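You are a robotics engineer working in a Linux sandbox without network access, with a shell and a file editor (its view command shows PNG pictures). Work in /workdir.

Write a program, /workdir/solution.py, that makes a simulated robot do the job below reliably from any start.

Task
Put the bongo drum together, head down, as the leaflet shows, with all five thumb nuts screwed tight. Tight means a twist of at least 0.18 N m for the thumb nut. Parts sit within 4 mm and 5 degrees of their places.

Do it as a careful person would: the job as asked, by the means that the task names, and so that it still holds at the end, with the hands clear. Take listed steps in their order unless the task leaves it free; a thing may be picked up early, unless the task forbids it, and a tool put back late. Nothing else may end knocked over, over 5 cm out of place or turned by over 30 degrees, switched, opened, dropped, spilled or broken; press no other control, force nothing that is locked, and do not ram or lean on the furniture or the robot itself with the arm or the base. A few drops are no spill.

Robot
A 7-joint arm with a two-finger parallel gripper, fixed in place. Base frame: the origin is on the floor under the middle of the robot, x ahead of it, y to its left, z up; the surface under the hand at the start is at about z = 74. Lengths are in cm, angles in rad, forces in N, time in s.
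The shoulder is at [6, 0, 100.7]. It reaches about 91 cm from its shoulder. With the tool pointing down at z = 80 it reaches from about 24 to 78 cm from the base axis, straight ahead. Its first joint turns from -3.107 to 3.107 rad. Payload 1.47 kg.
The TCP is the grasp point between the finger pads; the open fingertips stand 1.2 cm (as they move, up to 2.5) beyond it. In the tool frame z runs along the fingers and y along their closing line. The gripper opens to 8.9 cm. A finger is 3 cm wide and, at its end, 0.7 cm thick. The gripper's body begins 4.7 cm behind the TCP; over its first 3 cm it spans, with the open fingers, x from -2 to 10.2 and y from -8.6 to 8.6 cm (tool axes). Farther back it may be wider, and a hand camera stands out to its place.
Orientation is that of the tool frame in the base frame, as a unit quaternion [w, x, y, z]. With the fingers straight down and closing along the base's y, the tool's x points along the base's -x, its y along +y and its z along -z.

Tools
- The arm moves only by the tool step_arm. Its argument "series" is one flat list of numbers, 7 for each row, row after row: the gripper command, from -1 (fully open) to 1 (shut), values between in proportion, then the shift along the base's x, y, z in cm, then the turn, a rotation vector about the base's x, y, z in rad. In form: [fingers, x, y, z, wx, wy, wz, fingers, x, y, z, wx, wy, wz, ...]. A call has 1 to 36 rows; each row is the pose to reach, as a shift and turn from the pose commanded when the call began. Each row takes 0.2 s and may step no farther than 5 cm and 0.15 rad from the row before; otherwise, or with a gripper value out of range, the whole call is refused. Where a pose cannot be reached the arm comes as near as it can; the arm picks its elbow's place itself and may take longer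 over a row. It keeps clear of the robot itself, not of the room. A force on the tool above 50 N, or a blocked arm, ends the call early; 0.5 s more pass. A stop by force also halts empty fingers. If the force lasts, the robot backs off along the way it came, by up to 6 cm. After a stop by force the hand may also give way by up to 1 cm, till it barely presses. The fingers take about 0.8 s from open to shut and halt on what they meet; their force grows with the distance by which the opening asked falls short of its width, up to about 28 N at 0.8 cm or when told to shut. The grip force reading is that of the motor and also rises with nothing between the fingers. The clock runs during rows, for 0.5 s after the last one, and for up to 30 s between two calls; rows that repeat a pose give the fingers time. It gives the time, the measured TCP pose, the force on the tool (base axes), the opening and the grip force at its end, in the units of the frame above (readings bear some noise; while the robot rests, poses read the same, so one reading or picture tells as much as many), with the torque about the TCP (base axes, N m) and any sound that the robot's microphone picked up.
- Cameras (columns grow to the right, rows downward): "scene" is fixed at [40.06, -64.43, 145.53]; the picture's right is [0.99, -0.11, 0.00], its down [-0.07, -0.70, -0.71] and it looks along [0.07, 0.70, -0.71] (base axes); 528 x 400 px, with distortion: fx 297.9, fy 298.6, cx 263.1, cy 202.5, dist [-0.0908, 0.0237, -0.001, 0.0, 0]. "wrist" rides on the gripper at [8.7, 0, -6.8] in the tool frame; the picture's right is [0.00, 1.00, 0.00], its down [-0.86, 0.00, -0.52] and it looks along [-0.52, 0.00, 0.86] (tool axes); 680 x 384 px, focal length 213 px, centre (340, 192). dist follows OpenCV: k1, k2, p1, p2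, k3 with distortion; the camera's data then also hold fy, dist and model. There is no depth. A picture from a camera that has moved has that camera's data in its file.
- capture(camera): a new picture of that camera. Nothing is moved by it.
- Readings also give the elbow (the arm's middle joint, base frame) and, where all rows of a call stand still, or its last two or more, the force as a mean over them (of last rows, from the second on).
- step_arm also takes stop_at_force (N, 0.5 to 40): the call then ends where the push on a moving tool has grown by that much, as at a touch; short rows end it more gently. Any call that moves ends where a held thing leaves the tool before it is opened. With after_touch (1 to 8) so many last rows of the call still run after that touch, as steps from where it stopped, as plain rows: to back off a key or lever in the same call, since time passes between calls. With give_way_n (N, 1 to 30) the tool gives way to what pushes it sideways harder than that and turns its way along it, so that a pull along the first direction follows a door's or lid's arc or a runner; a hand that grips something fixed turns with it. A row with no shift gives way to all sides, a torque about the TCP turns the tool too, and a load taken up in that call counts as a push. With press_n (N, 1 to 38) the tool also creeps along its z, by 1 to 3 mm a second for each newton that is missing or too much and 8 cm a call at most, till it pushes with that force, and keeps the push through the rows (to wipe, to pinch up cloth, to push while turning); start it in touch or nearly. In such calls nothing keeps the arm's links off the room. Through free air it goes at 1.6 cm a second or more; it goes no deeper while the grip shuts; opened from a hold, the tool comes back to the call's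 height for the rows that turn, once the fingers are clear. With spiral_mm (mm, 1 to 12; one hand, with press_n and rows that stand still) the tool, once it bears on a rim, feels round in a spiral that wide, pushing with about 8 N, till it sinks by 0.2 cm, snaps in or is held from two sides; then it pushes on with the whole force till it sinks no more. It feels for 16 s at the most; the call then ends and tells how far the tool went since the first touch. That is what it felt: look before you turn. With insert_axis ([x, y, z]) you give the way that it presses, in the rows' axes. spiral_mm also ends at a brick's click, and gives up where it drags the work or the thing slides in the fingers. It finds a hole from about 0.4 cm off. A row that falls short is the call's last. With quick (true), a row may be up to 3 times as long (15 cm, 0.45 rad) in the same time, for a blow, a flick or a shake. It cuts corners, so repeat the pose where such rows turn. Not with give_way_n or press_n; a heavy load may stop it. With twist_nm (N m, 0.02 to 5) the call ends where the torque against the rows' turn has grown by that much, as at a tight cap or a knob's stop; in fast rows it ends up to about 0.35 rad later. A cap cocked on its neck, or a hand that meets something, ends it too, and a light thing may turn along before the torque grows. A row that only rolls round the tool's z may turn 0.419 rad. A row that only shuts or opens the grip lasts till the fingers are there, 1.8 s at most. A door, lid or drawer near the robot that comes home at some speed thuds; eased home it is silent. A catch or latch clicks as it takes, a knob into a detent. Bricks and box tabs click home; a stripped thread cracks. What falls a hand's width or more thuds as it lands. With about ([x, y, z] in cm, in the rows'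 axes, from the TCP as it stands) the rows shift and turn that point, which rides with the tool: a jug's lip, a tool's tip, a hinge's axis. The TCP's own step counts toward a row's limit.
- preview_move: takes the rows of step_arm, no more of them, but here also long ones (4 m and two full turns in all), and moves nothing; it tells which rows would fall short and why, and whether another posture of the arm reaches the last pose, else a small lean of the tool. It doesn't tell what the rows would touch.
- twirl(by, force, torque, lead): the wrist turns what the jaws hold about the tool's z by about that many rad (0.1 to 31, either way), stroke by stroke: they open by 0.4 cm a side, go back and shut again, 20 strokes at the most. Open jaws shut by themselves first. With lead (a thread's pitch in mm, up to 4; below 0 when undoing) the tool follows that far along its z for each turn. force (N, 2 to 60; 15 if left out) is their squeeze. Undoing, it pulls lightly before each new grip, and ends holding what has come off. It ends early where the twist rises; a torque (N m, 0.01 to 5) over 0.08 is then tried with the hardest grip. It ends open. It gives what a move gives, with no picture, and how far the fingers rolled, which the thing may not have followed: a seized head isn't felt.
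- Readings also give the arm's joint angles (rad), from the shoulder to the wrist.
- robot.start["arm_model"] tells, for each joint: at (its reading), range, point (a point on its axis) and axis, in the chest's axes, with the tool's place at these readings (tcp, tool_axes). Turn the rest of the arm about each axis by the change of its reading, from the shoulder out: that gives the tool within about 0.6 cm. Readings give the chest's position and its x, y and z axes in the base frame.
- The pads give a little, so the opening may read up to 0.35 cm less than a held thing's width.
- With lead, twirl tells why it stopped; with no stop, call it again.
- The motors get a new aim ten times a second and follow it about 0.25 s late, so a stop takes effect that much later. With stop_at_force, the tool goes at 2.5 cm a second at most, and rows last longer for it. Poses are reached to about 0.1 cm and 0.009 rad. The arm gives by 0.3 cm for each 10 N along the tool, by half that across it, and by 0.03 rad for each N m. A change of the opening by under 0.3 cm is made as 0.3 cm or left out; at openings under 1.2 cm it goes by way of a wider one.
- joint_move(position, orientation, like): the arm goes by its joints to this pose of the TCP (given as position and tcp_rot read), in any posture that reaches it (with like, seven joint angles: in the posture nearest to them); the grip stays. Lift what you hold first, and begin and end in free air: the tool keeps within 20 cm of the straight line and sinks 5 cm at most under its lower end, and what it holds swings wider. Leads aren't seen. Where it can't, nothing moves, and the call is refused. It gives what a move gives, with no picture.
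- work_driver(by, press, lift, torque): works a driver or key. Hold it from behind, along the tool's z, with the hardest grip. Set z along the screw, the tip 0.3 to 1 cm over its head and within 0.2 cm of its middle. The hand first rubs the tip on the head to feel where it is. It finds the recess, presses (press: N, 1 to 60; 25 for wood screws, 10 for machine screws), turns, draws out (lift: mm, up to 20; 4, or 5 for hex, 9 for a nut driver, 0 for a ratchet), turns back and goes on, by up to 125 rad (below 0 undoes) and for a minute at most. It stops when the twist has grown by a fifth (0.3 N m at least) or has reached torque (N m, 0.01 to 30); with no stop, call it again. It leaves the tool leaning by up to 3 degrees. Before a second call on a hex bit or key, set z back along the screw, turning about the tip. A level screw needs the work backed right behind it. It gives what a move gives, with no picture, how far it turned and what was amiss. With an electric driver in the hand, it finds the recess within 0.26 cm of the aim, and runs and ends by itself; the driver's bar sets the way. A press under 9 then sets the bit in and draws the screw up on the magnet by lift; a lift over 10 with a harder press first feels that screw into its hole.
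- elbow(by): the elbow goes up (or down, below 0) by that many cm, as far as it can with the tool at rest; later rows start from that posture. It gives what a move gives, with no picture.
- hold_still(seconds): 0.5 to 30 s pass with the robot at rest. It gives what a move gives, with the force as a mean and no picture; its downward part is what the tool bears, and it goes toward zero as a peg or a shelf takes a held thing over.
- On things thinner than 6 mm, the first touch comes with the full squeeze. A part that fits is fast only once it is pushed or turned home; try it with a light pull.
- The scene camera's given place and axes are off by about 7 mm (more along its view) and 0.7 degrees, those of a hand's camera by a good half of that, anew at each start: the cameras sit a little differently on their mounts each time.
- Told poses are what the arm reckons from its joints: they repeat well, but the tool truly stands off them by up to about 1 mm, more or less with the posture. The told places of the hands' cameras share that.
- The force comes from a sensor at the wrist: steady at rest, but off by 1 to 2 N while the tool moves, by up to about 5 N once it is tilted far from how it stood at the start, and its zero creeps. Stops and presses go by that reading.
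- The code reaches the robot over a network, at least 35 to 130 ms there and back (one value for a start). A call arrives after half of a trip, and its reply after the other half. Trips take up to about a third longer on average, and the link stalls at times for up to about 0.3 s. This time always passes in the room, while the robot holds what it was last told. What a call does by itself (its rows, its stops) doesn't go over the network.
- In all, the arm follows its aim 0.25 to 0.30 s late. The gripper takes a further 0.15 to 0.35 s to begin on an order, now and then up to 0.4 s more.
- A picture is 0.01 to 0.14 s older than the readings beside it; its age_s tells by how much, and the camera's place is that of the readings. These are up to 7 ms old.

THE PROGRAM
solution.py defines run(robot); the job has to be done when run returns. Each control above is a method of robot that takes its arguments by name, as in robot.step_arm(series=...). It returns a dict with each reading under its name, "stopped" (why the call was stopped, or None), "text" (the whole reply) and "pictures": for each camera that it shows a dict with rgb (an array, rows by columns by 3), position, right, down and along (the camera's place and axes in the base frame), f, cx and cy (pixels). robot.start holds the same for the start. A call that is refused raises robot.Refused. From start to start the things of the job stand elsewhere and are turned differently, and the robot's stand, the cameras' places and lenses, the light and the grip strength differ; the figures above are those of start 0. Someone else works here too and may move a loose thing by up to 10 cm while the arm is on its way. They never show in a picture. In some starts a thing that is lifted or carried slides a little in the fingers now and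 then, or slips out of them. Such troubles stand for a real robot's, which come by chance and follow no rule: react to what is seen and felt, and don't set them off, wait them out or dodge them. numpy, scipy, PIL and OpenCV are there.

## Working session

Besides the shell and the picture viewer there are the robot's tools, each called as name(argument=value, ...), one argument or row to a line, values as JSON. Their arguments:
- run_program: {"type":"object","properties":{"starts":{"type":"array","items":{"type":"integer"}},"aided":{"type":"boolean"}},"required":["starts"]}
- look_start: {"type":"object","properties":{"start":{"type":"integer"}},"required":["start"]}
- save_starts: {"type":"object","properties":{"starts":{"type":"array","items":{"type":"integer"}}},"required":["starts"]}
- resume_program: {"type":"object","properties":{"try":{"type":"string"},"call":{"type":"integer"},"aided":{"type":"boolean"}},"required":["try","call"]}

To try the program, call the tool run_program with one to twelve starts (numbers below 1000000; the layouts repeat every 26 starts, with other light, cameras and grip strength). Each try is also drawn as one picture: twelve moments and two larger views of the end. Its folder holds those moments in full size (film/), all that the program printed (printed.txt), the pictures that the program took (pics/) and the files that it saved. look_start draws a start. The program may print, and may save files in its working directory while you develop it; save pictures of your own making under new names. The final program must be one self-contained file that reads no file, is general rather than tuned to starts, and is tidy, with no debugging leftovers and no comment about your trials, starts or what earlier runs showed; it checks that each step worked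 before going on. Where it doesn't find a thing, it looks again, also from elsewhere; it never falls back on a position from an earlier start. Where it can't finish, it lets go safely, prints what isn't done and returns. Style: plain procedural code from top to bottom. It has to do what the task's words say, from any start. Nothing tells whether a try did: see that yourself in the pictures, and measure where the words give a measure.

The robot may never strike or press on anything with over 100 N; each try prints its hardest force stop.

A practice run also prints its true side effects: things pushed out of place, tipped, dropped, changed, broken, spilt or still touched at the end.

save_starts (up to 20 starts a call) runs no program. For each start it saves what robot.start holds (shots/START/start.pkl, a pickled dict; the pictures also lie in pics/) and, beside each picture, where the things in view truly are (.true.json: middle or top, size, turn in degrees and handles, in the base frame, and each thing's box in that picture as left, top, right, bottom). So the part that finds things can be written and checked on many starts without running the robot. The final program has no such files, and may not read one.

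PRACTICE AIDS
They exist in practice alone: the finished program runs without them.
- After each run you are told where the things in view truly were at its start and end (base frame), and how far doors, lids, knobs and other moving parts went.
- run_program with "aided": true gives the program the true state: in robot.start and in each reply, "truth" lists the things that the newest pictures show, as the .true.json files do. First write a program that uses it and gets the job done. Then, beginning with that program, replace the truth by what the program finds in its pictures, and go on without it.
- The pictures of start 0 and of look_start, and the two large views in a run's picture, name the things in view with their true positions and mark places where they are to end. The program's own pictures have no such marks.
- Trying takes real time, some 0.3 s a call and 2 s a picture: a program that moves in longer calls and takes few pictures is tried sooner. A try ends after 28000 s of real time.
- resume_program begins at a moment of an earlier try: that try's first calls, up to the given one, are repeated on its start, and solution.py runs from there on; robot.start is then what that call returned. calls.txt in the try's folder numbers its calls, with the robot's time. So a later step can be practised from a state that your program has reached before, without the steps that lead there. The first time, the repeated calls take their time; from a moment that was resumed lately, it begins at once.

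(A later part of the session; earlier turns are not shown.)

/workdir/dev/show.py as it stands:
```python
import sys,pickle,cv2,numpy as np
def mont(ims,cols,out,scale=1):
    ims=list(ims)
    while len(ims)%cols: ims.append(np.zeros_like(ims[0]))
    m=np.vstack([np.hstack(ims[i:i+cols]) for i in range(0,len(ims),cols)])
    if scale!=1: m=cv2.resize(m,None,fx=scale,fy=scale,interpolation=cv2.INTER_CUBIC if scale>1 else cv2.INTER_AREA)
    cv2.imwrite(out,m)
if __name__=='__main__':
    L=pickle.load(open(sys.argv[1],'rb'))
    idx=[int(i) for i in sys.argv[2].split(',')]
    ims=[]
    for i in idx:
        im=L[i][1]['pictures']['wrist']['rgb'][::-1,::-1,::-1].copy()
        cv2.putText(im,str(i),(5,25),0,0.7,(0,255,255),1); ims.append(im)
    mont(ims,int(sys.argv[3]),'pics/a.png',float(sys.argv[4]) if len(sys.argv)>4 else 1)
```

```bash
cd /workdir && cat src/50_plan.py src/60_find.py
```

```text
# ---------------------------------------------------------------- planning

def everything(but=None):
    return [part for part in [job.hoop] + job.fitted + job.loose if part is not but]


def on_stud(lug):
    """The small parts on a stud, from the bottom up."""
    return [part for part in job.fitted if part.lug == lug]


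def footprint(kind, where):
    """Points round a part's underside."""
    return placed(where, np.vstack([rim(outer, 0, at=(x, y))[:, :3] for x, y, _, outer, _ in SOLIDS[kind]]))


def clearance(points, parts):
    """The least distance from the points to the parts, which count as reaching down to the bench."""
    least = 10.0
    for part in parts:
        x, y, inner, outer, top = np.transpose(SOLIDS[part.kind])
        local = placed(np.linalg.inv(part.pose), points)
        local = local[(local[:, 2] < top.max() + 4) & (np.hypot(*local.T[:2]) < RADIUS[part.kind] + 4)]
        radius = np.hypot(local[:, :1] - x, local[:, 1:2] - y)
        aside = np.maximum(np.maximum(inner - radius, radius - outer), 0)
        least = np.min(np.hypot(aside, np.maximum(local[:, 2:] - top, 0)), initial=least)
    return least


def beyond_job(points):
    """How far each point lies outside the area that the job's parts take up."""
    return np.max(points[:, :2] @ job.area[:, :2].T + job.area[:, 2], axis=1)


def choose(tools, opening, obstacles, straight, lift, load, room=0.2):
    """The best of some poses, with the hand at least `room` cm clear of everything; or None.

    Also gives the pose, `lift` cm higher, from which to come down to it, upright for the last
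    `straight` cm. `load` holds the points of a part that goes that way with the hand.
    """
    hand = np.vstack([block_points(block, 0.7) for block in hand_blocks(opening) + list(CAMERA_BODY)]
                     + [block_points(block, 1.5) for block in WRIST_BODY])
    costs = {}
    for index, tool in enumerate(tools):
        points = placed(tool, hand)
        gap = clearance(points, obstacles) if abs(roll_of(tool)) < 2.65 else 0
        if gap > room:
            straying = np.max(beyond_job(points) - 0.45 * (points[:, 2] - BENCH))
            costs[index] = (1 / min(gap, 3) + 0.2 * max(straying, 0) + 0.03 * roll_of(tool) ** 2
                            + 0.004 * abs(range_of(tool[:3, 3]) - 45) + 2 * max(bearing_of(tool[:3, 3]) - 1.75, 0))
    for tool in (tools[index] for index in sorted(costs, key=costs.get)):
        near = shifted(tool, z=straight)
        above = None if posture(near, tool) is None else within_reach(shifted(tool, z=lift))
        if above is None or posture(above, near, tool) is None:
            continue
        points = np.vstack([placed(near, hand), load + (0, 0, straight)])
        if all(clearance(points + share * (above - near)[:3, 3], obstacles) > 0.15
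               for share in (0.2, 0.4, 0.6, 0.8)):
            return tool, above
    return None


def grip_on(kind, azimuth, side, lean):
    """A tool pose in the part's frame, with the fingers closing along a radius."""
    radius, height, thickness, slope, _ = GRIPS[kind]
    corner = np.clip(lean / 0.4, -1.5, 1.5) if kind in SMALL else 0.0
    spot = pose((radius, 0, height + (1.5 - abs(corner)) * abs(np.sin(lean))), (0, -slope, 0))
    return (spun(azimuth) @ spot @ hand_down((0, 0, 0), side * np.pi / 2, lean)
            @ pose((corner, 0, -fingertip(thickness))))


def plan_grip(part):
    """A grip on a part, as upright as its place allows, and the pose from which to come down."""
    lift, load = CARRY - part.pose[2, 3], footprint(part.kind, part.pose)
    if part.kind in SMALL:
        ways = [(azimuth, 1) for azimuth in np.arange(0, 2 * np.pi, 0.13)]
    elif part.kind == "hoop":
        nearest = min(range(5), key=lambda k: range_of(placed(part.pose, (*LUGS[k], 0))))
        ways, lift, load = [(nearest * PITCH_ANGLE, side) for side in np.arange(0, 4, 0.25)], 9.0, load[:0]
    else:
        step = PITCH_ANGLE if part.kind == "ring" else PITCH_ANGLE / 8
        ways = [(azimuth, side) for azimuth in np.arange(step / 2, 2 * np.pi, step) for side in (-1, 1)]
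    for room, lean in product((0.6, 0.2), LEANS.get(part.kind, LEANS["any"])):
        grips = [part.pose @ grip_on(part.kind, azimuth, side, lean) for azimuth, side in ways]
        plan = choose(grips, GRIPS[part.kind][4], everything(but=part), 4.0, lift, load, room)
        if plan:
            return plan
    raise Trouble(f"there's no way to take the {part.kind}")


def seat_of(kind, lug=None):
    """Where a part belongs, in the hoop's frame."""
    return pose((*(LUGS[lug] if kind in SMALL else (0, 0)), SEAT[kind]))


def tool_for(where):
    """The tool pose that brings the held part to a pose."""
    return where @ np.linalg.inv(job.hold)


def plan_putting(where, obstacles, straight, load=np.zeros((0, 3))):
    """As choose(), for bringing the held part to a pose, in any turn that comes to the same."""
    kind = job.held.kind
    step = {"head": 0.025, "ring": PITCH_ANGLE}.get(kind, 0.13)
    tools = [tool_for(where @ spun(angle)) for angle in np.arange(0, 2 * np.pi - 0.01, step)]
    return choose(tools, GRIPS[kind][2] + 1.2, obstacles, straight, CARRY - where[2, 3], load)


# ---------------------------------------------------------------- finding things

def sweep(distance, bearings, side):
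    """Views from an arc round the robot, looking along it to the left (side 1) or right (-1)."""
    rise(CRUISE - 2)
    views = []
    for bearing in np.radians(bearings):
        tool = hand_down(polar(distance, bearing, CRUISE), bearing + side * np.pi / 2)
        if posture(tool) is not None:
            cross(tool)
            views.append(look())
    return views


def bench_views(distance):
    return sweep(distance, range(-80, 121, 20), 1) + sweep(distance + 6, range(110, -71, -20), -1)


def views_round(spot, count):
    """Views from over a spot, with the camera on different sides of it."""
    rise()
    rolls = np.linspace(-np.pi, np.pi, 2 * count + 1)[1::2] * (1 if roll_of(job.tool) < 0 else -1)
    views = []
    for roll in np.clip(rolls, -2.4, 2.4):
        tool = within_reach(hand_down((*spot[:2], OVER), bearing_of(spot) - roll - np.pi))
        if tool is not None:
            cross(tool)
            views.append(look())
    return views


def near_views(part, views):
    return [view for view in views if np.linalg.norm(view.told[:3, 3] - part.pose[:3, 3]) < 50]


def survey():
    """Finds the parts, and with them the camera's true place on the hand."""
    job.mount = np.eye(4)
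    views = sweep(46, range(-100, 101, 25), 1) + sweep(54, range(115, -61, -25), -1)
    hoops = spot_parts("hoop", views)
    if not hoops:
        views += bench_views(36) + bench_views(56)
        hoops = spot_parts("hoop", views)
    if not hoops:
        raise Trouble("the hoop isn't to be seen")
    views += views_round(hoops[0].pose[:3, 3], 4)
    parts = [part for kind, count in COUNT.items() for part in spot_parts(kind, views)[:count]]
    calibrate_roughly(parts)
    for _ in range(2):
        for part in parts:
            if part.kind in ("hoop", "ring"):
                turn_to_lugs(part, near_views(part, views))
            if part.kind not in SMALL:
                fit_widely(part, near_views(part, views), NEARBY, tries=30)
        fit(parts, views, LYING, calibrate=True, reaches=(2, 1.5, 1.5, 1.5))
    if parts[0].kind != "hoop" or fit_widely(parts[0], views[-4:], NEARBY) < SURE["hoop"]:
        raise Trouble("the hoop can't be made out")
    job.hoop, *job.loose = parts
    job.area = ConvexHull(np.vstack([footprint(part.kind, part.pose) for part in parts]
                                    + [SHOULDER])[:, :2]).equations
    job.places = [(part.kind, part.pose) for part in job.loose]
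    job.doubtful = job.hoop.pose[:3, 3]


def still_wanted(kind):
    return COUNT[kind] - sum(part.kind == kind for part in job.fitted)


def renew_loose(views):
    """Brings the list of loose parts up to date from fresh views."""
    renewed = []
    for kind in filter(still_wanted, SEAT):
        known = [part for part in job.loose if part.kind == kind]
        found = spot_parts(kind, views)[:2 * still_wanted(kind)]
        for part in found:
            if kind == "ring":
                turn_to_lugs(part, near_views(part, views))
            fit_widely(part, near_views(part, views), NEARBY, tries=20)
        for part in known + found:
            part.score, count = agreement(part.edges, part.pose, near_views(part, views))
            if any(part is other for other in known) and (count < 2 * len(part.edges) or part.score > SURE[kind] / 2):
                part.score = max(part.score, SURE[kind])
        kept = []
        for part in sorted(known + found, key=lambda part: -part.score):
            if part.score >= SURE[kind] and all(np.linalg.norm((part.pose - other.pose)[:2, 3]) > 1.8 for other in kept):
                kept.append(part)
        renewed += kept[:still_wanted(kind)]
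    job.loose = renewed


def next_loose(kind):
    """The loose part of a kind that has most room round it; looked for if none is known."""
    for distance in (46, 58, 34, None):
        parts = [part for part in job.loose if part.kind == kind]
        if parts:
            return max(parts, key=lambda part: clearance(placed(part.pose, [(0, 0, 0.5)]), everything(but=part)))
        if distance:
            renew_loose(bench_views(distance))
    raise Trouble(f"no loose {kind} is to be seen")


def confirm(part):
    """Measures a part in a new picture; it has to be where it was last seen."""
    before = part.pose
    score = fit_widely(part, [look()], (0.3, 0.3, 0, 0, 0, 0.02), tries=40)
    if score < SURE[part.kind] or np.linalg.norm((part.pose - before)[:3, 3]) > 1.0:
        job.loose = [other for other in job.loose if other is not part]
        raise Trouble(f"the {part.kind} isn't where it was")


def move_drum(hoop_pose):
    job.hoop.pose = hoop_pose
    for part in job.fitted:
        part.pose = hoop_pose @ part.seat


def drum_edges():
    """The edges by which the drum, as far as it's built, is measured; in the hoop's frame."""
    if still_wanted("shell"):
        return np.vstack([STUDS, POSTS_OUTLINE, rim(9.41, 1.32)] + [rim(7.2, 0.6)] * still_wanted("head"))
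    if still_wanted("ring"):
        return np.vstack([STUDS, STUDS, POSTS_OUTLINE])
    edges = [edges_at(part.seat, RING_BODY) for part in job.fitted if part.kind == "ring"]
    for lug in range(5):
        parts, turn = on_stud(lug), spun(lug * PITCH_ANGLE)
        if parts:
            edges.append(edges_at(parts[-1].seat, SEATED_EDGES[parts[-1].kind]))
        else:
            edges.append(edges_at(shifted(turn, z=SEAT["ring"]), EYE))
        if len(parts) < 2:
            edges += [edges_at(turn, rod(0.39, 14.4 + 0.9 * len(parts), 16.4))] * 2
    return np.vstack(edges)


def fit_drum(views, play, tries=100):
    """Fits the drum's place to some views. Gives their agreement with it."""
    job.hoop.edges = drum_edges()
    score = fit_widely(job.hoop, views, (play, play, 0, 0, 0, play / 10), tries=tries)
    move_drum(job.hoop.pose)
    return score


def measure_drum():
    """Measures the drum's place from all round, after a search if it has gone. Gives the views."""
    views, before = views_round(job.hoop.pose[:3, 3], 3), job.hoop.pose
    if fit_drum(views, 0.6) > 0.62 or fit_drum(views, 1.5, 300) > SURE["hoop"]:
        return views
    move_drum(before)
    top = max([job.hoop] + [part for part in job.fitted if part.kind not in SMALL], key=lambda part: part.pose[2, 3])
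    kind, floor = top.kind, top.pose[2, 3]
    for distance in (46, 58, 34):
        views += bench_views(distance)
        for found in spot_parts(kind, views, floor)[:2]:
            job.hoop.pose = shifted(before, *(found.pose - before)[:2, 3])
            close = views_round(job.hoop.pose[:3, 3], 3)
            turn_to_lugs(job.hoop, close)
            if fit_drum(close, 0.6) > SURE["hoop"]:
                return close
    move_drum(before)
    raise Trouble("the drum isn't to be seen")


def review(part, views):
    """Looks for a part on its seat, and then counts it as fitted, as loose or as lost."""
    job.fitted = [other for other in job.fitted if other is not part]
    seat = seat_of(part.kind, part.lug)
    part.pose, part.edges = job.hoop.pose @ part.seat, SEATED_EDGES[part.kind]
    bare = part.kind == "head" and not any(has_colour(view, "head", part.pose[:2, 3], BENCH) for view in views)
    if bare or fit_widely(part, views, SEAT_PLAY.get(part.kind, SEAT_PLAY["any"]), tries=40) < 0.4:
        return f"the {part.kind} isn't on the drum"
    found = np.linalg.inv(job.hoop.pose) @ part.pose
    miss = (found - seat)[:3, 3]
    if part.kind not in SMALL and (np.linalg.norm(miss) > 0.35 or found[2, 2] < np.cos(0.06)):
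        job.loose.append(part)
        return f"the {part.kind} doesn't sit right"
    job.fitted.append(part)
    part.seat = seat if part.kind in SMALL else found
    if part.kind == "nut" and miss[2] > 0.3:
        part.seat, part.rounds = shifted(seat, z=miss[2]), 0
    return None


def inspect():
    """Measures the drum, and checks the uppermost parts on it. Gives the views."""
    views = measure_drum()
    job.doubtful = job.hoop.pose[:3, 3]
    uppermost = [on_stud(lug)[-1] for lug in range(5) if on_stud(lug)] or job.fitted[-1:]
    faults = []
    for part in uppermost:
        fault = review(part, views)
        if fault and part.kind in SMALL:
            fault = review(part, views_round(placed(job.hoop.pose, part.seat[:3, 3]), 2))
        faults += [fault] * bool(fault)
    if faults:
        raise Trouble(", and ".join(faults))
    return views
```

```bash
cd /workdir && cat src/70_work.py; cat dev/hook.py
```

```text
# ---------------------------------------------------------------- handling

def feel_down(goal, force=4.0):
    """Goes gently to a pose below, or till something is touched. Gives the height left over."""
    move(goal, pace=0.5, stop_at_force=force)
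    return job.tool[2, 3] - goal[2, 3]


def close_on(part):
    """Comes down on a part and shuts the fingers on it."""
    job.doubtful = part.pose[:3, 3]
    grip, above = plan_grip(part)
    thickness, opening = GRIPS[part.kind][2], GRIPS[part.kind][4]
    rise()
    set_fingers(opening)
    cross(above, grip)
    grip = np.linalg.inv(part.pose) @ grip
    if part.kind not in SMALL:
        confirm(part)
    travel(shifted(part.pose @ grip, z=4.0), stop_at_force=8)
    confirm(part)
    move(shifted(part.pose @ grip, z=3.0))
    if feel_down(part.pose @ grip) > 0.3:
        raise Trouble(f"the fingers met something over the {part.kind}")
    set_fingers(0)
    if not thickness - 0.4 < job.width < thickness + 0.6:
        set_fingers(opening)
        raise Trouble(f"the fingers missed the {part.kind}")
    job.held, job.hold, part.width = part, np.linalg.inv(job.tool) @ part.pose, job.width
    job.loose = [other for other in job.loose if other is not part]
    if part.kind in SMALL:
        job.hold[1, 3] = 0


def check_hold():
    """Measures how the held part sits in the fingers. Gives the view of what lies beyond it."""
    part, view, pivot = job.held, look(), job.tool @ pose((0, 0, 2))
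    part.pose, part.edges = job.tool @ job.hold, EDGES[part.kind]
    if part.kind not in SMALL:
        fit_widely(part, [view], (0.3, 0.1, 0.4, 0.05, 0.05, 0.05), pivot)
    elif abs(fit([part], [view], (0.3, 0.01, 0.03, 0.003, 0.03, 0.003), pivot, reaches=(8, 6, 4, 3, 2, 1.5))[0]) > 0.9:
        # So large a shift in the picture means that it has slid towards the fingertips.
        part.pose = job.tool @ job.hold
        fit_widely(part, [view], (0.03, 0.01, 0.4, 0.003, 0.03, 0.003), pivot, tries=40)
    job.hold = np.linalg.inv(job.tool) @ part.pose
    blank_part(view, part)
    return view


def take(part):
    close_on(part)
    move(shifted(job.tool, z=4.0), pace=1.5)
    check_hold()


def let_go():
    part, job.held = job.held, None
    set_fingers(GRIPS[part.kind][2] + 1.2)


def carry(tool, above):
    """Lifts the held part over the studs, and carries it to the upper of two poses."""
    go_up(CARRY - placed(job.tool, underside())[:, 2].min(), pace=3.0)
    cross(above, tool)


def set_down():
    """Puts the held part on a clear place where a part lay before, in easy reach."""
    part = job.held
    places = [where for kind, where in job.places if part.kind in SMALL or kind == part.kind]
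    room = [clearance(footprint(part.kind, where), everything()) for where in places]
    costs = [0.2 * abs(range_of(where[:3, 3]) - 48) + 0.03 * np.linalg.norm((where - job.tool)[:3, 3]) - min(gap, 7)
             for where, gap in zip(places, room)]
    plans = (plan_putting(places[index], everything(), 4.0, footprint(part.kind, places[index]))
             for index in np.argsort(costs) if room[index] > 0.15)
    plan = next(filter(None, plans), None)
    if plan is None:
        raise Trouble(f"there's no clear place for the {part.kind}")
    where = plan[0] @ job.hold
    carry(*plan)
    check_hold()
    move(tool_for(shifted(where, z=4.0)), stop_at_force=5)
    if feel_down(tool_for(shifted(where, z=-0.6)), 3.0) > (1.3 if part.kind in SMALL else 2.0):
        job.places = [place for place in job.places if np.linalg.norm((place[1] - where)[:3, 3]) > 0.1]
        raise Trouble(f"something lies where the {part.kind} was to be put down")
    part.pose = shifted(where, *(job.tool @ job.hold - where)[:2, 3])
    job.loose.append(part)
    let_go()
    rise()


def fetch(kind):
    """Takes a loose part. A small one that only the leaning hand reaches is first put nearer."""
    part = next_loose(kind)
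    for _ in range(3):
        take(part)
        if kind not in SMALL or job.hold[2, 2] < -np.cos(0.07):
            return part
        set_down()
    raise Trouble(f"the {kind} can't be taken upright")


def pull_hoop_near():
    """Slides the hoop by its nearest lug, as far as the upright hand needs to reach every stud."""
    lugs = placed(job.hoop.pose, [(*lug, 0) for lug in LUGS])
    if max(map(range_of, lugs)) < STUD_REACH:
        return
    inward = bearing_of(job.hoop.pose[:3, 3]) + np.pi
    pulls = [distance * heading(inward + angle)
             for distance in np.arange(0.5, 16, 0.25) for angle in np.arange(-0.6, 0.61, 0.15)]
    pulls = [pull for pull in pulls if max(map(range_of, lugs + pull)) < STUD_REACH - 0.4]
    pull = min(pulls, key=lambda pull: np.linalg.norm(pull)
               + 3 / (clearance(footprint("hoop", shifted(job.hoop.pose, *pull)), job.loose) + 0.3))
    close_on(job.hoop)
    before = job.tool
    move(shifted(before, *pull), pace=0.4, stop_at_force=20)
    move_drum(shifted(job.hoop.pose, *(job.tool - before)[:2, 3]))
    let_go()
    measure_drum()


def height_over(seat):
    """How far the held part is above a seat."""
    return (job.tool @ job.hold - job.hoop.pose @ seat)[2, 3]


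def line_up(seat, height, play=0.02):
    """Looks at the held part and the drum, then brings the part to a height straight over its seat."""
    view = check_hold()
    fit_drum([view], play, tries=30 if job.held.kind in SMALL else 1)
    score, count = agreement(job.hoop.edges, job.hoop.pose, [view])
    if score < 0.3 and count > 30:
        raise Trouble("the drum isn't where it was")
    move(tool_for(shifted(job.hoop.pose @ seat, z=height)))


def lower_onto(seat, leeway):
    """Lowers the held part till it bears on its seat. Where it lands too high, aims anew, then feels round."""
    for miss in range(4):
        feel_down(tool_for(shifted(job.hoop.pose @ seat, z=-leeway)), 3.0 + miss)
        if height_over(seat) > leeway and miss > 0:
            run_rows([np.zeros(6)] * 2, press_n=8, spiral_mm=2 + miss, insert_axis=[0, 0, -1])
            feel_down(shifted(job.tool, z=-height_over(seat) - leeway), 5.0)
        if height_over(seat) < leeway:
            return
        move(shifted(job.tool, z=0.6))
        line_up(seat, height_over(seat), play=0.2)
    raise Trouble(f"the {job.held.kind} doesn't go onto its seat")


def bring(kind, lug=None):
    """Fetches a part and lines it up over its seat, just over the tips of the studs."""
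    part = fetch(kind)
    part.lug, part.seat = lug, seat_of(kind, lug)
    plan = plan_putting(job.hoop.pose @ part.seat, [new_part("lugs", job.hoop.pose)], STUD_TIP + 1.0 - SEAT[kind])
    if plan is None:
        raise Trouble(f"there's no way to bring the {kind} to its seat")
    part.seat = np.linalg.inv(job.hoop.pose) @ plan[0] @ job.hold
    carry(*plan)
    line_up(part.seat, STUD_TIP + 0.9 - SEAT[kind])
    if kind not in ("head", "shell"):
        line_up(part.seat, STUD_TIP + 0.4 - SEAT[kind])
    return part


def add_to_drum(part):
    job.fitted.append(part)
    move_drum(job.hoop.pose)


def screw_tight(nut):
    """Turns the nut between the fingers till the twist has risen to TIGHT; in the second round, till it stays."""
    for _ in range(4):
        reply = note(job.robot.twirl(by=31, force=15, torque=TIGHT, lead=THREAD_LEAD))
        if job.width < GRIPS["nut"][2] + 0.3:
            raise Trouble("the nut isn't between the fingers")
        if "torque" in (reply["stopped"] or "") and (nut.rounds == 0 or reply["fingers rolled"] < 1.2):
            nut.seat, nut.rounds = seat_of("nut", nut.lug), nut.rounds + 1
            set_fingers(GRIPS["nut"][4])
            return
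    raise Trouble("the nut doesn't get tight")


# ---------------------------------------------------------------- the steps

def fit_big_part(kind):
    pull_hoop_near()
    part = bring(kind)
    if kind != "ring":
        if feel_down(tool_for(shifted(job.hoop.pose @ part.seat, z=3.0))) > 0.5:
            raise Trouble(f"the {kind} met something on its way down")
        line_up(part.seat, 2.4)
    lower_onto(part.seat, 0.3)
    let_go()
    add_to_drum(part)
    go_up(max(OVER - job.tool[2, 3], 4.0), pace=2.0)


def fit_spacer(lug):
    part = bring("spacer", lug)
    lower_onto(part.seat, 0.3)
    let_go()
    add_to_drum(part)


def fit_nut(lug):
    part = bring("nut", lug)
    part.seat = shifted(part.seat, z=THREAD_TOP - SEAT["nut"])
    lower_onto(part.seat, 0.4)
    job.held = None
    add_to_drum(part)
    screw_tight(part)


def tighten(lug):
    """Takes hold of a nut that is on its stud, and screws it tight."""
    nut = on_stud(lug)[-1]
    spot = nut.pose[:3, 3] + (0, 0, 0.35 + fingertip(GRIPS["nut"][2]))
    grip = hand_down(spot, bearing_of(spot) - np.pi)
    rise()
    set_fingers(GRIPS["nut"][4])
    cross(shifted(grip, z=3.2), grip)
    if fit_drum([look()], 0.2, tries=30) < SURE["hoop"]:
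        raise Trouble("the drum isn't where it was")
    grip[:2, 3] = nut.pose[:2, 3]
    move(shifted(grip, z=2.0))
    if feel_down(grip) > 0.3:
        raise Trouble("the fingers met something over the nut")
    screw_tight(nut)


def steps_left():
    """The leaflet's steps that aren't done yet, in their order: name, function, arguments."""
    steps = [] if job.hoop else [("finding the parts", survey)]
    steps += [(f"fitting the {kind}", fit_big_part, kind) for kind in ("head", "shell", "ring") if still_wanted(kind)]
    steps += [(f"fitting spacer {lug + 1}", fit_spacer, lug) for lug in range(5) if not on_stud(lug)]
    rounds = {part.lug: part.rounds for part in job.fitted if part.kind == "nut"}
    steps += [(f"fitting nut {lug + 1}", tighten if lug in rounds else fit_nut, lug)
              for lug in CROSSWISE if not rounds.get(lug)]
    return steps + [(f"checking nut {lug + 1}", tighten, lug) for lug in CROSSWISE if rounds.get(lug, 0) < 2]


def recover():
    """After a mishap: frees the hand, and takes stock of the drum and the loose parts anew."""
    if job.held:
        set_down()
    if job.hoop:
        set_fingers(max(job.width, 2.0))
        views, close = views_round(job.doubtful, 4), inspect()
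        renew_loose(views + close)
        part, job.dropped = job.dropped, None
        if part and part.seat is not None and sum(
                other.kind == part.kind for other in job.loose) < still_wanted(part.kind):
            review(part, close)


def withdraw():
    """Puts down what is held, if need be right where it is, and takes the hand away."""
    with suppress(Trouble, job.robot.Refused):
        if job.held:
            set_down()
    with suppress(Trouble, job.robot.Refused):
        if job.held:
            feel_down(shifted(job.tool, z=BENCH - job.tool[2, 3]))
            let_go()
    with suppress(Trouble, job.robot.Refused):
        set_fingers(max(job.width, 2.0))
        rise(CRUISE)


def begin(robot):
    job.robot, job.grip, job.fitted, job.loose = robot, -1.0, [], []
    job.hoop = job.held = job.dropped = None
    note(robot.start)


def run(robot):
    begin(robot)
    mishaps, in_a_row = 0, 0
    while mishaps < 25 and in_a_row < 7:
        try:
            if in_a_row:
                recover()
            if not steps_left():
                break
            _, step, *arguments = steps_left()[0]
            step(*arguments)
            inspect()
            in_a_row = 0
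        except (Trouble, robot.Refused) as trouble:
            print("Trouble:", trouble)
            mishaps, in_a_row = mishaps + 1, in_a_row + 1
    withdraw()
    if steps_left():
        print("Not done:", ", ".join(step[0] for step in steps_left()))
    else:
        print("The drum is together, and its nuts are tight.")


# ================= DEV HOOK (not part of the final program)
import pickle,traceback,time,sys
np.set_printoptions(suppress=True,linewidth=220,precision=2)
_f=open('out.txt','w'); _LOG=[]; _n=[0]; _last=[None]; _depth=[0]; _truth=[]
def _p(*a): print(*a,file=_f,flush=True)
def _v(M): return np.r_[M[:3,3],np.degrees(turn_between(np.eye(4),M))]
def _where():
    return '>'.join(f.name for f in traceback.extract_stack() if f.filename==traceback.extract_stack()[-1].filename and not f.name.startswith('_') and f.name not in('run','<module>','call','run_rows','attempt','<lambda>'))[-30:]
class _R:
    def __init__(s,r): _last[0]=r.start; s.r=r; s.start=r.start; s.Refused=r.Refused
    def __getattr__(s,name):
        def call(**k):
            _n[0]+=1
            try: r=getattr(s.r,name)(**k)
            except s.r.Refused as e: _p(_n[0],name,'REFUSED',e,np.round(k.get('like',[]),2)); raise
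            if name=='capture':
                _LOG.append(dict(n=_n[0],where=_where(),pic=dict(r['pictures'][k['camera']],rgb=cv2.imencode('.jpg',r['pictures'][k['camera']]['rgb'],[cv2.IMWRITE_JPEG_QUALITY,98,cv2.IMWRITE_JPEG_SAMPLING_FACTOR,cv2.IMWRITE_JPEG_SAMPLING_FACTOR_444])[1]),state={a:b for a,b in _last[0].items() if a not in('pictures','truth')},truth=r.get('truth'),mount=job.mount,
                     parts=[(p.kind,p.pose) for p in (everything() if job.hoop else [])],held=(job.held.kind,job.hold) if job.held else None,fits=[],fitted=[(p.kind,p.lug,p.seat) for p in job.fitted]))
                _p(_n[0],'PIC',len(_LOG)-1,_where())
            elif name!='preview_move':
                _last[0]=r
                known={'stopped','t','position','tcp_rot','wrist_force','ft_torque','gripper_width','grip_force','joint angles','elbow','chest position','chest axes','pictures','text','truth','mean force',"joints allow a turn about the tool's z of"}
                _p(_n[0],name[:5],_where()[-26:],{a:b for a,b in k.items() if a not in('series','position','orientation','like')} or '','t',r['t'],r['position'],'F',r['wrist_force'],'T',r['ft_torque'],'w',r['gripper_width'],'q',np.round(r['joint angles'],2).tolist(),*(('like',np.round(k['like'],2).tolist()) if 'like' in k and np.abs(np.subtract(k['like'],r['joint angles'])).max()>0.3 else ()),(r['stopped'] or '').replace("the force on the tool changed by as much as was asked; the commanded pose now lies on the row's line, as far along as the tool got",'TOUCH')[:200 if name=='twirl' else 140],*(('TEXT',r['text'][-400:]) if k.get('spiral_mm') else ()),{a:b for a,b in r.items() if a not in known and not a.startswith('stopped')} or '')
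            return r
        return call
def _logged(f,wide):
    def _g(parts,views,*a,**k):
        P=[parts] if wide else parts; old=[p.pose for p in P]; _depth[0]+=1
        try: out=f(parts,views,*a,**k)
        finally: _depth[0]-=1
        if _depth[0]: return out
        for p,o in list(zip(P,old))[:4 if k.get('calibrate') else 1]:
            _p('      fit'+'W'*wide,p.kind,'' if p.lug is None else f'@{p.lug}',len(views),'at',p.pose[:3,3],'tilt',np.degrees(p.pose[:2,2]).round(1),'d',(p.pose-o)[:3,3],np.degrees(turn_between(o,p.pose)).round(1),'agree',np.round(agreement(p.edges,p.pose,views),2),
               *(('hold',(np.linalg.inv(job.tool)@p.pose)[:3,3]) if p is job.held else ()))
            if _LOG: _LOG[-1]['fits'].append((p.kind,p.pose,p.edges.astype(np.float32)))
        if k.get('calibrate'): _p('      mount',_v(job.mount),[p.kind[0:2] for p in P])
        return out
    return _g
fit=_logged(fit,False); fit_widely=_logged(fit_widely,True)
_tt=time.time()
_Tinit=Trouble.__init__
def _ti(s,*a): _Tinit(s,*a); _p('TROUBLE',*a,_where()); print('at call',_n[0],end=' ')
Trouble.__init__=_ti
def _save(tag):
    S={k:v for k,v in job.__dict__.items() if k not in('robot','reply')}
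    for p in (everything() if job.hoop else [])+[p for p in (job.held,job.dropped) if p]: p.__dict__.pop('seen',None)
    pickle.dump(S,open(f'state{_n[0]}.pkl','wb')); _p('=====',tag,'after call',_n[0],'real',int(time.time()-_tt))
for _name in('fit_big_part','fit_spacer','fit_nut','tighten','recover'):
    def _w(f,name):
        def _g(*a): _save((name,)+a); return f(*a)
        return _g
    globals()[_name]=_w(globals()[_name],_name)
_run=run
def run(robot):
    try: (globals().get('_main') or _run)(_R(robot))
    except Exception: print(traceback.format_exc()[-700:])
    finally:
        pickle.dump(_LOG,open('log.pkl','wb'))
def _resume(robot,path,call):
    begin(robot); S=pickle.loads(path); S.pop('tool'); job.__dict__.update(S); _n[0]=call
```

```bash
cd /workdir; ls dev runs; cat dev/t9.py; nproc; free -g
```

```text
dev:
C.pkl
D.pkl
OUT.pkl
aim.py
base.py
c6.npy
cal.py
cal6.py
close.py
drops.py
gather.py
geo.py
hand.py
held.py
hook.py
lay.py
lg
lib.py
meas.py
meas2.py
pics.py
q.py
rz.py
show.py
slide.py
t1.py
t10.py
t11.py
t12.py
t13.py
t14.py
t15.py
t16.py
t17.py
t18.py
t19.py
t2.py
t20.py
t21.py
t3.py
t4.py
t5.py
t6.py
t7.py
t8.py
t9.py
tr.py
x1.py
x2.py
x3.py

runs:
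002_start1
004_start21
005_start6
006_start10
007_start0
007_start1
007_start2
007_start3
007_start4
007_start5
008_start24
009_start13
009_start19
009_start24
009_start5
009_start7
009_start8
010_start4
011_start5
012_start5
013_start1
013_start11
013_start13
013_start15
013_start16
013_start19
013_start4
013_start7
013_start8
013_start9
014_start8
015_start6
016_start0
016_start11
016_start12
016_start15
016_start17
016_start19
016_start24
016_start25
016_start4
016_start6
016_start7
016_start8
# the whole job on a kinematic mock of the robot, with true places and no vision
from lib import *
from lay import things
import lib
def setup(s):
    job.robot=SimpleNamespace(start=pickle.load(open(f'shots/{s}/start.pkl','rb'))); P=[]
    for kind in NAME:
        for t in things(s):
            if t['name']==NAME[kind]:
                a=np.radians(t['yaw']+90); off={'hoop':.85,'ring':1.03}.get(kind,0)
                P.append(new_part(kind,pose((*(t['centre'][:2]-off*heading(a)[:2]),BENCH),(0,0,a))))
    job.hoop=P[0]; job.loose=P[1:]; job.fitted=[]
    job.area=ConvexHull(np.vstack([footprint(p.kind,p.pose) for p in P]+[SHOULDER])[:,:2]).equations
    job.places=[(p.kind,p.pose) for p in job.loose]; job.doubtful=job.hoop.pose[:3,3]
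class Mock:
    class Refused(Exception): pass
    def __init__(s,start): s.start=start; s.q=np.array(start['joint angles']); s.T=arm_at(s.q)[0]; s.w=8.9; s.n=0; s.nj=0; s.notes=[]; s.target=None
    def reply(s,**k):
        x,y,z,w=Rotation.from_matrix(s.T[:3,:3]).as_quat(); s.n+=1
        return {'position':s.T[:3,3].tolist(),'tcp_rot':[w,x,y,z],'joint angles':s.q,'gripper_width':s.w,'stopped':None,**k}
    def step_arm(s,series,**k):
        r=np.reshape(series,(-1,7)); T=s.T.copy(); T[:3,3]+=r[-1,1:4]; T[:3,:3]=pose(turn=r[-1,4:])[:3,:3]@T[:3,:3]
        w=8.9*(1-r[-1,0])/2; s.w=w if w>0.01 else (job.held.width if job.held else GRIPS[s.target][2])
        if job.held and k.get('stop_at_force') and job.held is not job.hoop:
            f=BENCH+({**SEAT,'nut':THREAD_TOP}[job.held.kind] if np.linalg.norm((T@job.hold-job.hoop.pose)[:2,3])<11 else 0)
            T[2,3]+=max(f-(T@job.hold)[2,3],0)
        sw=(arm_at(s.q)[1][3]-SHOULDER)@heading(bearing_of(s.T[:3,3])-np.pi/2); q=solve_arm(T,sw)
        if q is None: s.notes.append('unreach r%.0f z%.0f'%(range_of(T[:3,3]),T[2,3]))
        else:
            s.q=q
            if mast_gap(q)<10.5: s.notes.append('mast %.1f'%mast_gap(q))
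        s.T=T; return s.reply()
    def joint_move(s,position,orientation,like):
        if not is_direct(s.q,np.array(like)): s.notes.append('indirect r%.0f b%.0f>r%.0f b%.0f'%(range_of(s.T[:3,3]),np.degrees(bearing_of(s.T[:3,3])),range_of(position),np.degrees(bearing_of(position))))
        w,x,y,z=orientation; s.T=pose(position,Rotation.from_quat([x,y,z,w]).as_rotvec()); s.q=np.array(like); s.nj+=1; return s.reply()
    def twirl(s,**k): s.w=3.9; return s.reply(stopped='torque',**{'fingers rolled':0.1})
if __name__=='__main__':
  G=lib.__dict__; pg=plan_grip
  def plan_grip2(p):
      g,a=pg(p); job.robot.target=p.kind; lean=np.arcsin(g[2,0]); hand=np.vstack([block_points(b,.5) for b in hand_blocks(GRIPS[p.kind][4])+list(CAMERA_BODY)])
      gap=clearance(placed(g,hand),everything(but=p))
      if abs(lean)>.15 or gap<1: job.robot.notes.append(f'{p.kind[:2]}:r{range_of(p.pose[:3,3]):.0f},l{lean:.1f},g{gap:.1f}')
      return g,a
  def md():
      return views_round(job.hoop.pose[:3,3],3)
  G.update(look=lambda:None,confirm=lambda p:None,check_hold=lambda:None,fit_drum=lambda *a,**k:1,agreement=lambda *a:(1,100),review=lambda *a:None,measure_drum=md,renew_loose=lambda v:None,plan_grip=plan_grip2)
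  for s in map(int,sys.argv[1:]):
    t0=time.time(); setup(s); R=Mock(job.robot.start); h0=job.hoop.pose
    def sv(): sweep(46, range(-100, 101, 25), 1); sweep(54, range(115, -61, -25), -1); setup(s); job.robot=R; views_round(job.hoop.pose[:3,3],4)
    G['survey']=sv; run(R)
    print(s,'calls',R.n,'joint',R.nj,'pull %.1f'%np.linalg.norm((job.hoop.pose-h0)[:3,3]),' '.join(R.notes),'%.0fs'%(time.time()-t0),flush=True)
2
               total        used        free      shared  buff/cache   available
Mem:               3           0           3           0           0           3
Swap:              0           0           0
```

```bash
cd /workdir && cat dev/drops.py dev/lay.py dev/lg dev/tr.py dev/pics.py dev/lib.py; grep -H -B1 "TROUBLE.*slipped" runs/01[36]*/out.txt | cut -c1-230
```

```text
# where dropped parts landed
from lib import *
import re
for d in sys.argv[1:]:
    txt=open(d+'/out.txt').read().split('\n'); L=None
    for i,l in enumerate(txt):
        m=re.match(r'TROUBLE the (\w+) has slipped',l)
        if not m: continue
        L=L or pickle.load(open(d+'/log.pkl','rb')); prev=txt[i-1]; n=int(prev.split()[0]); kind=m.group(1)
        old={tuple(t['centre']) for e in L if e['n']<n for t in e['truth'] or []}
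        new={(tuple(t['centre']),t['tilt']) for e in L if n<e['n']<n+20 for t in e['truth'] or [] if t['name']==NAME[kind] and all(np.linalg.norm(np.subtract(t['centre'],o))>0.5 for o in old)}
        hoop=[e for e in L if e['n']<n][-1]['parts'][0][1][:3,3]
        print(d[5:],n,kind,prev.split()[2][-18:],re.search(r't [\d.]+ (\[[^]]*\])',prev).group(1),'->',[(c,t,'axis %.1f'%np.linalg.norm((c-hoop)[:2])) for c,t in new][:2])
import json,cv2,numpy as np,sys
sys.path.insert(0,'dev'); from show import mont
def things(s):
    T=json.load(open(f'shots/{s}/pics/000_scene.true.json'))['things']
    return T+[t for t in json.load(open(f'shots/{s}/pics/000_wrist.true.json'))['things'] if not any(t['centre']==u['centre'] for u in T)]
if __name__=='__main__':
  ims=[]; k=2.0
  for s in range(26):
    T=things(s); lf=([t for t in T if 'leaflet' in t['name']]+[{'yaw':0}])[0]
    a=np.radians(lf['yaw']); R=np.array([[np.cos(a),np.sin(a)],[-np.sin(a),np.cos(a)]]); h=[t for t in T if t['name']=='drum hoop'][0]['centre'][:2]
    P=lambda p:tuple(int(v) for v in (np.array([150,75])+k*(R@(np.array(p[:2])-h))*[1,-1]))
    im=np.full((210,310,3),255,np.uint8); cv2.circle(im,P((6,0)),int(71*k),(200,200,200)); cv2.circle(im,P((6,0)),int(19*k),(200,200,200));cv2.circle(im,P((6,0)),4,(0,0,0),-1)
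    for t in T:
        r={'drum hoop':11.1,'drum head':8.5,'drum shell':7.8,'bottom ring':11.6,'lug spacer':1,'thumb nut':1.4}.get(t['name'])
        if r: cv2.circle(im,P(t['centre']),int(r*k),{'drum hoop':(255,0,0),'drum head':(0,200,200),'drum shell':(0,0,200),'bottom ring':(0,0,0),'lug spacer':(0,160,0),'thumb nut':(0,128,255)}[t['name']],-1 if r<2 else 2)
        else:
            b=np.radians(t['yaw']); Q=np.array([[np.cos(b),-np.sin(b)],[np.sin(b),np.cos(b)]])
            cv2.polylines(im,[np.array([P(t['centre'][:2]+Q@(np.array(c)*t['size'][:2]/2)) for c in((1,1),(1,-1),(-1,-1),(-1,1))])],True,(200,0,200))
    cv2.putText(im,str(s),(3,205),0,0.5,(0,0,0)); cv2.rectangle(im,(0,0),(309,209),(0,0,0)); ims.append(im)
  mont(ims,6,'pics/a.png')
#!/bin/bash
# lg RUN FROM TO : compact log between calls
awk -v a=$2 -v b=$3 '/^[0-9]+ /{n=$1} n>=a&&n<=b' /workdir/runs/$1/out.txt | sed -E 's/ T \[[^]]*\]//; s/step_ //; s/ +/ /g; s/\[ /[/g; s/ \]/]/g; s/\{.stop_at_force.: ([0-9.]*)\}/<\1N>/; s/; the commanded pose is now the measured one//' | cut -c1-${4:-210}
from lib import *
# tr.py RUN name FROM TO : truth of the things of one name, per picture, printed when changed
L=pickle.load(open(sys.argv[1]+'/log.pkl','rb')); last=set()
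for i,e in enumerate(L):
    if not e['truth'] or not int(sys.argv[3])<=e['n']<=int(sys.argv[4]): continue
    now={(t['name'],tuple(np.round(t['centre'],1).tolist()),t['tilt']) for t in e['truth'] if sys.argv[2] in t['name']}
    if now-last: print(i,e['n'],sorted((a[1],a[2]) for a in now-last))
    last|=now
from lib import *
def loadrun(d):
    L=pickle.load(open(d+'/log.pkl','rb'))
    for e in L: e['pic']['rgb']=cv2.imdecode(e['pic']['rgb'],1)
    return L
def view_of(e,mount=None):
    job.mount=e['mount'] if mount is None else mount; job.calibrated=True; e['state'].setdefault('joint angles',[0]*7); note(e['state']); v=make_view(e['pic']); v.raw=e['pic']['rgb']; v.tool=job.tool; return v
if __name__=='__main__':
    L=loadrun(sys.argv[1]); ims=[]; sc=float(sys.argv[4]); crop=[int(x) for x in sys.argv[5].split(',')] if len(sys.argv)>5 else (0,680,0,384)
    for i in map(int,sys.argv[2].split(',')):
        e=L[i]; v=view_of(e,L[-1]['mount']); im=draw(v,[SimpleNamespace(pose=p,edges=E) for k,p,E in e['fits']],sc,mask=len(sys.argv)>6)[::-1,::-1]
        im=im[int(crop[2]*sc):int(crop[3]*sc),int(crop[0]*sc):int(crop[1]*sc)][::-1,::-1].copy(); cv2.putText(im,str(i),(5,25),0,0.7,(0,255,255),2); ims.append(im)
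    mont(ims,int(sys.argv[3]),'pics/a.png')
import glob,pickle,sys,time
sys.path.insert(0,'/workdir/dev')
exec(''.join(open(f).read() for f in sorted(glob.glob('/workdir/src/*.py'))))
from show import mont
job.held=None; job.hoop=True
np.set_printoptions(suppress=True,linewidth=200,precision=3)
RUNS=['runs/009_start%d'%s for s in (24,5,7,8,13,19)]+['runs/007_start0','runs/007_start4']
NAME={'hoop':'drum hoop','head':'drum head','shell':'drum shell','ring':'bottom ring','spacer':'lug spacer','nut':'thumb nut'}
def load(d,mount=None):
    L=pickle.load(open(d+'/log.pkl','rb')); T=L.pop()[1] if L[-1][0]=='truth' else None
    job.mount=np.eye(4) if mount is None else mount; job.hoop=(mount is not None) or None; V=[]
    for n,r in L:
        r['state'].setdefault('joint angles',[0]*7); note(r['state']); v=make_view(r['pictures']['wrist']); v.name=n; v.tool=job.tool; v.raw=r['pictures']['wrist']['rgb']; V.append(v)
    return V,T
def draw(v,parts,scale=3,box=None,mask=False):
    im=cv2.resize(v.raw[:,:,::-1],None,fx=scale,fy=scale,interpolation=cv2.INTER_CUBIC); im=(255*(im/255.)**0.75).astype(np.uint8)
    allp=[]
    for p in parts:
        px=outline(v,p.edges,p.pose)[1]; allp.append(px)
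        for u in px: cv2.circle(im,tuple(((u+0.5)*scale-0.5).round().astype(int)),1 if scale>2 else 0,(0,255,0),-1)
    if mask:
        m=cv2.resize(v.open,None,fx=scale,fy=scale); im[(m>0.2)&(m<0.8)]=(0,0,255)
    if box:
        allp=np.vstack(allp); c=(allp.min(0)+allp.max(0))/2*scale if len(allp) else np.array([340,192])*scale
        im=cv2.getRectSubPix(im,box,(float(round(c[0])),float(round(c[1]))))
    return im[::-1,::-1].copy()
runs/013_start11/out.txt-142 step_ rise>travel>move  t 265.3 [28.62, 37.12, 96.1] F [-0.2, 0.2, 0.5] T [-0.03, -0.01, 0.01] w 0.0 q3 0.188 stopped in row 5: the held thing left the tool; the commanded pose is now the measured one 
runs/013_start11/out.txt:TROUBLE the head has slipped from the fingers rise>travel>move>note
--
runs/013_start7/out.txt-58 step_ art>carry_over>travel>move  t 95.5 [-15.91, 38.7, 90.69] F [-0.3, -0.2, 0.2] T [0.01, -0.03, 0.01] w 0.0 q3 1.916 stopped in row 4: the held thing left the tool; the commanded pose is now the measu
runs/013_start7/out.txt:TROUBLE the head has slipped from the fingers rt>carry_over>travel>move>note
--
runs/016_start24/out.txt-475 joint fit_nut>bring>carry>cross  t 1411.0 [25.35, 58.37, 96.11] F [-0.5, -0.2, 0.5] T [0.05, -0.09, 0.01] w 0.0 q [1.25, 0.5, 0.0, 1.39, -0.01, 1.24, -0.48] the held thing left the tool; the commanded 
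runs/016_start24/out.txt:TROUBLE the nut has slipped from the fingers fit_nut>bring>carry>cross>note
--
runs/016_start25/out.txt-198 step_ acer>bring>fetch>take>move  t 347.1 [23.49, -36.08, 80.65] F [0.0, -0.2, -0.3] T [0.03, 0.0, -0.01] w 0.0 q [-1.08, 0.06, -0.04, 2.49, 0.0, 0.58, 0.07] stopped in row 4: the held thing left the t
runs/016_start25/out.txt:TROUBLE the spacer has slipped from the fingers cer>bring>fetch>take>move>note
--
runs/016_start25/out.txt-318 step_ acer>bring>fetch>take>move  t 552.0 [28.06, -58.76, 80.71] F [-0.3, -0.4, -0.1] T [0.06, -0.05, 0.0] w 0.0 q [-1.18, 0.7, -0.03, 1.51, 0.03, 0.93, 0.52] stopped in row 4: the held thing left the 
runs/016_start25/out.txt:TROUBLE the spacer has slipped from the fingers cer>bring>fetch>take>move>note
--
runs/016_start25/out.txt-376 step_ nut>bring>carry>go_up>move  t 650.7 [25.32, -47.46, 95.68] F [-0.3, -0.6, -0.6] T [0.11, -0.05, 0.0] w 0.0 q [-1.11, 0.15, -0.08, 1.89, 0.01, 1.1, -0.79] stopped in row 6: the held thing left the
runs/016_start25/out.txt:TROUBLE the nut has slipped from the fingers ut>bring>carry>go_up>move>note
--
runs/016_start25/out.txt-438 step_ nut>bring>carry>go_up>move  t 920.6 [25.38, -47.25, 91.4] F [-0.2, -0.6, -0.3] T [0.08, -0.02, 0.0] w 0.0 q [-1.13, 0.19, -0.05, 1.97, 0.01, 0.99, -1.18] stopped in row 5: the held thing left the
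runs/016_start25/out.txt:TROUBLE the nut has slipped from the fingers ut>bring>carry>go_up>move>note
--
runs/016_start4/out.txt-121 step_ art>bring>carry>go_up>move  t 212.1 [41.14, -35.45, 95.57] F [-0.2, 0.1, 0.2] T [-0.02, -0.04, 0.0] w 0.0 q [-0.6, 0.11, -0.19, 1.94, 0.02, 1.09, 0.76] stopped in row 6: the held thing left the to
runs/016_start4/out.txt:TROUBLE the ring has slipped from the fingers rt>bring>carry>go_up>move>note
--
runs/016_start4/out.txt-378 joint fit_nut>bring>carry>cross  t 815.5 [30.77, -19.73, 96.77] F [3.7, 3.0, -0.9] T [-0.3, 0.33, 0.01] w 0.0 q [-0.98, -0.56, 0.25, 2.54, 0.17, 1.15, -0.16] like [-0.04, -0.24, -0.0, 2.32, 0.01, 1.04, 
runs/016_start4/out.txt:TROUBLE the nut has slipped from the fingers fit_nut>bring>carry>cross>note
--
runs/016_start4/out.txt-437 step_ nut>bring>carry>go_up>move  t 1073.2 [34.17, -4.98, 88.75] F [0.5, 0.0, -0.3] T [0.02, 0.06, 0.01] w 0.0 q [-0.18, -0.55, 0.0, 2.78, 0.0, 0.9, -1.86] stopped in row 4: the held thing left the tool
runs/016_start4/out.txt:TROUBLE the nut has slipped from the fingers ut>bring>carry>go_up>move>note
--
runs/016_start8/out.txt-487 step_ _nut>bring>fetch>take>move  t 1468.6 [7.62, 41.37, 80.8] F [0.4, -1.1, 0.3] T [0.14, 0.05, -0.04] w 0.0 q [1.44, 0.1, 0.09, 2.44, -0.01, 0.6, 0.77] stopped in row 4: the held thing left the tool; 
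runs/016_start8/out.txt:TROUBLE the nut has slipped from the fingers nut>bring>fetch>take>move>note
```

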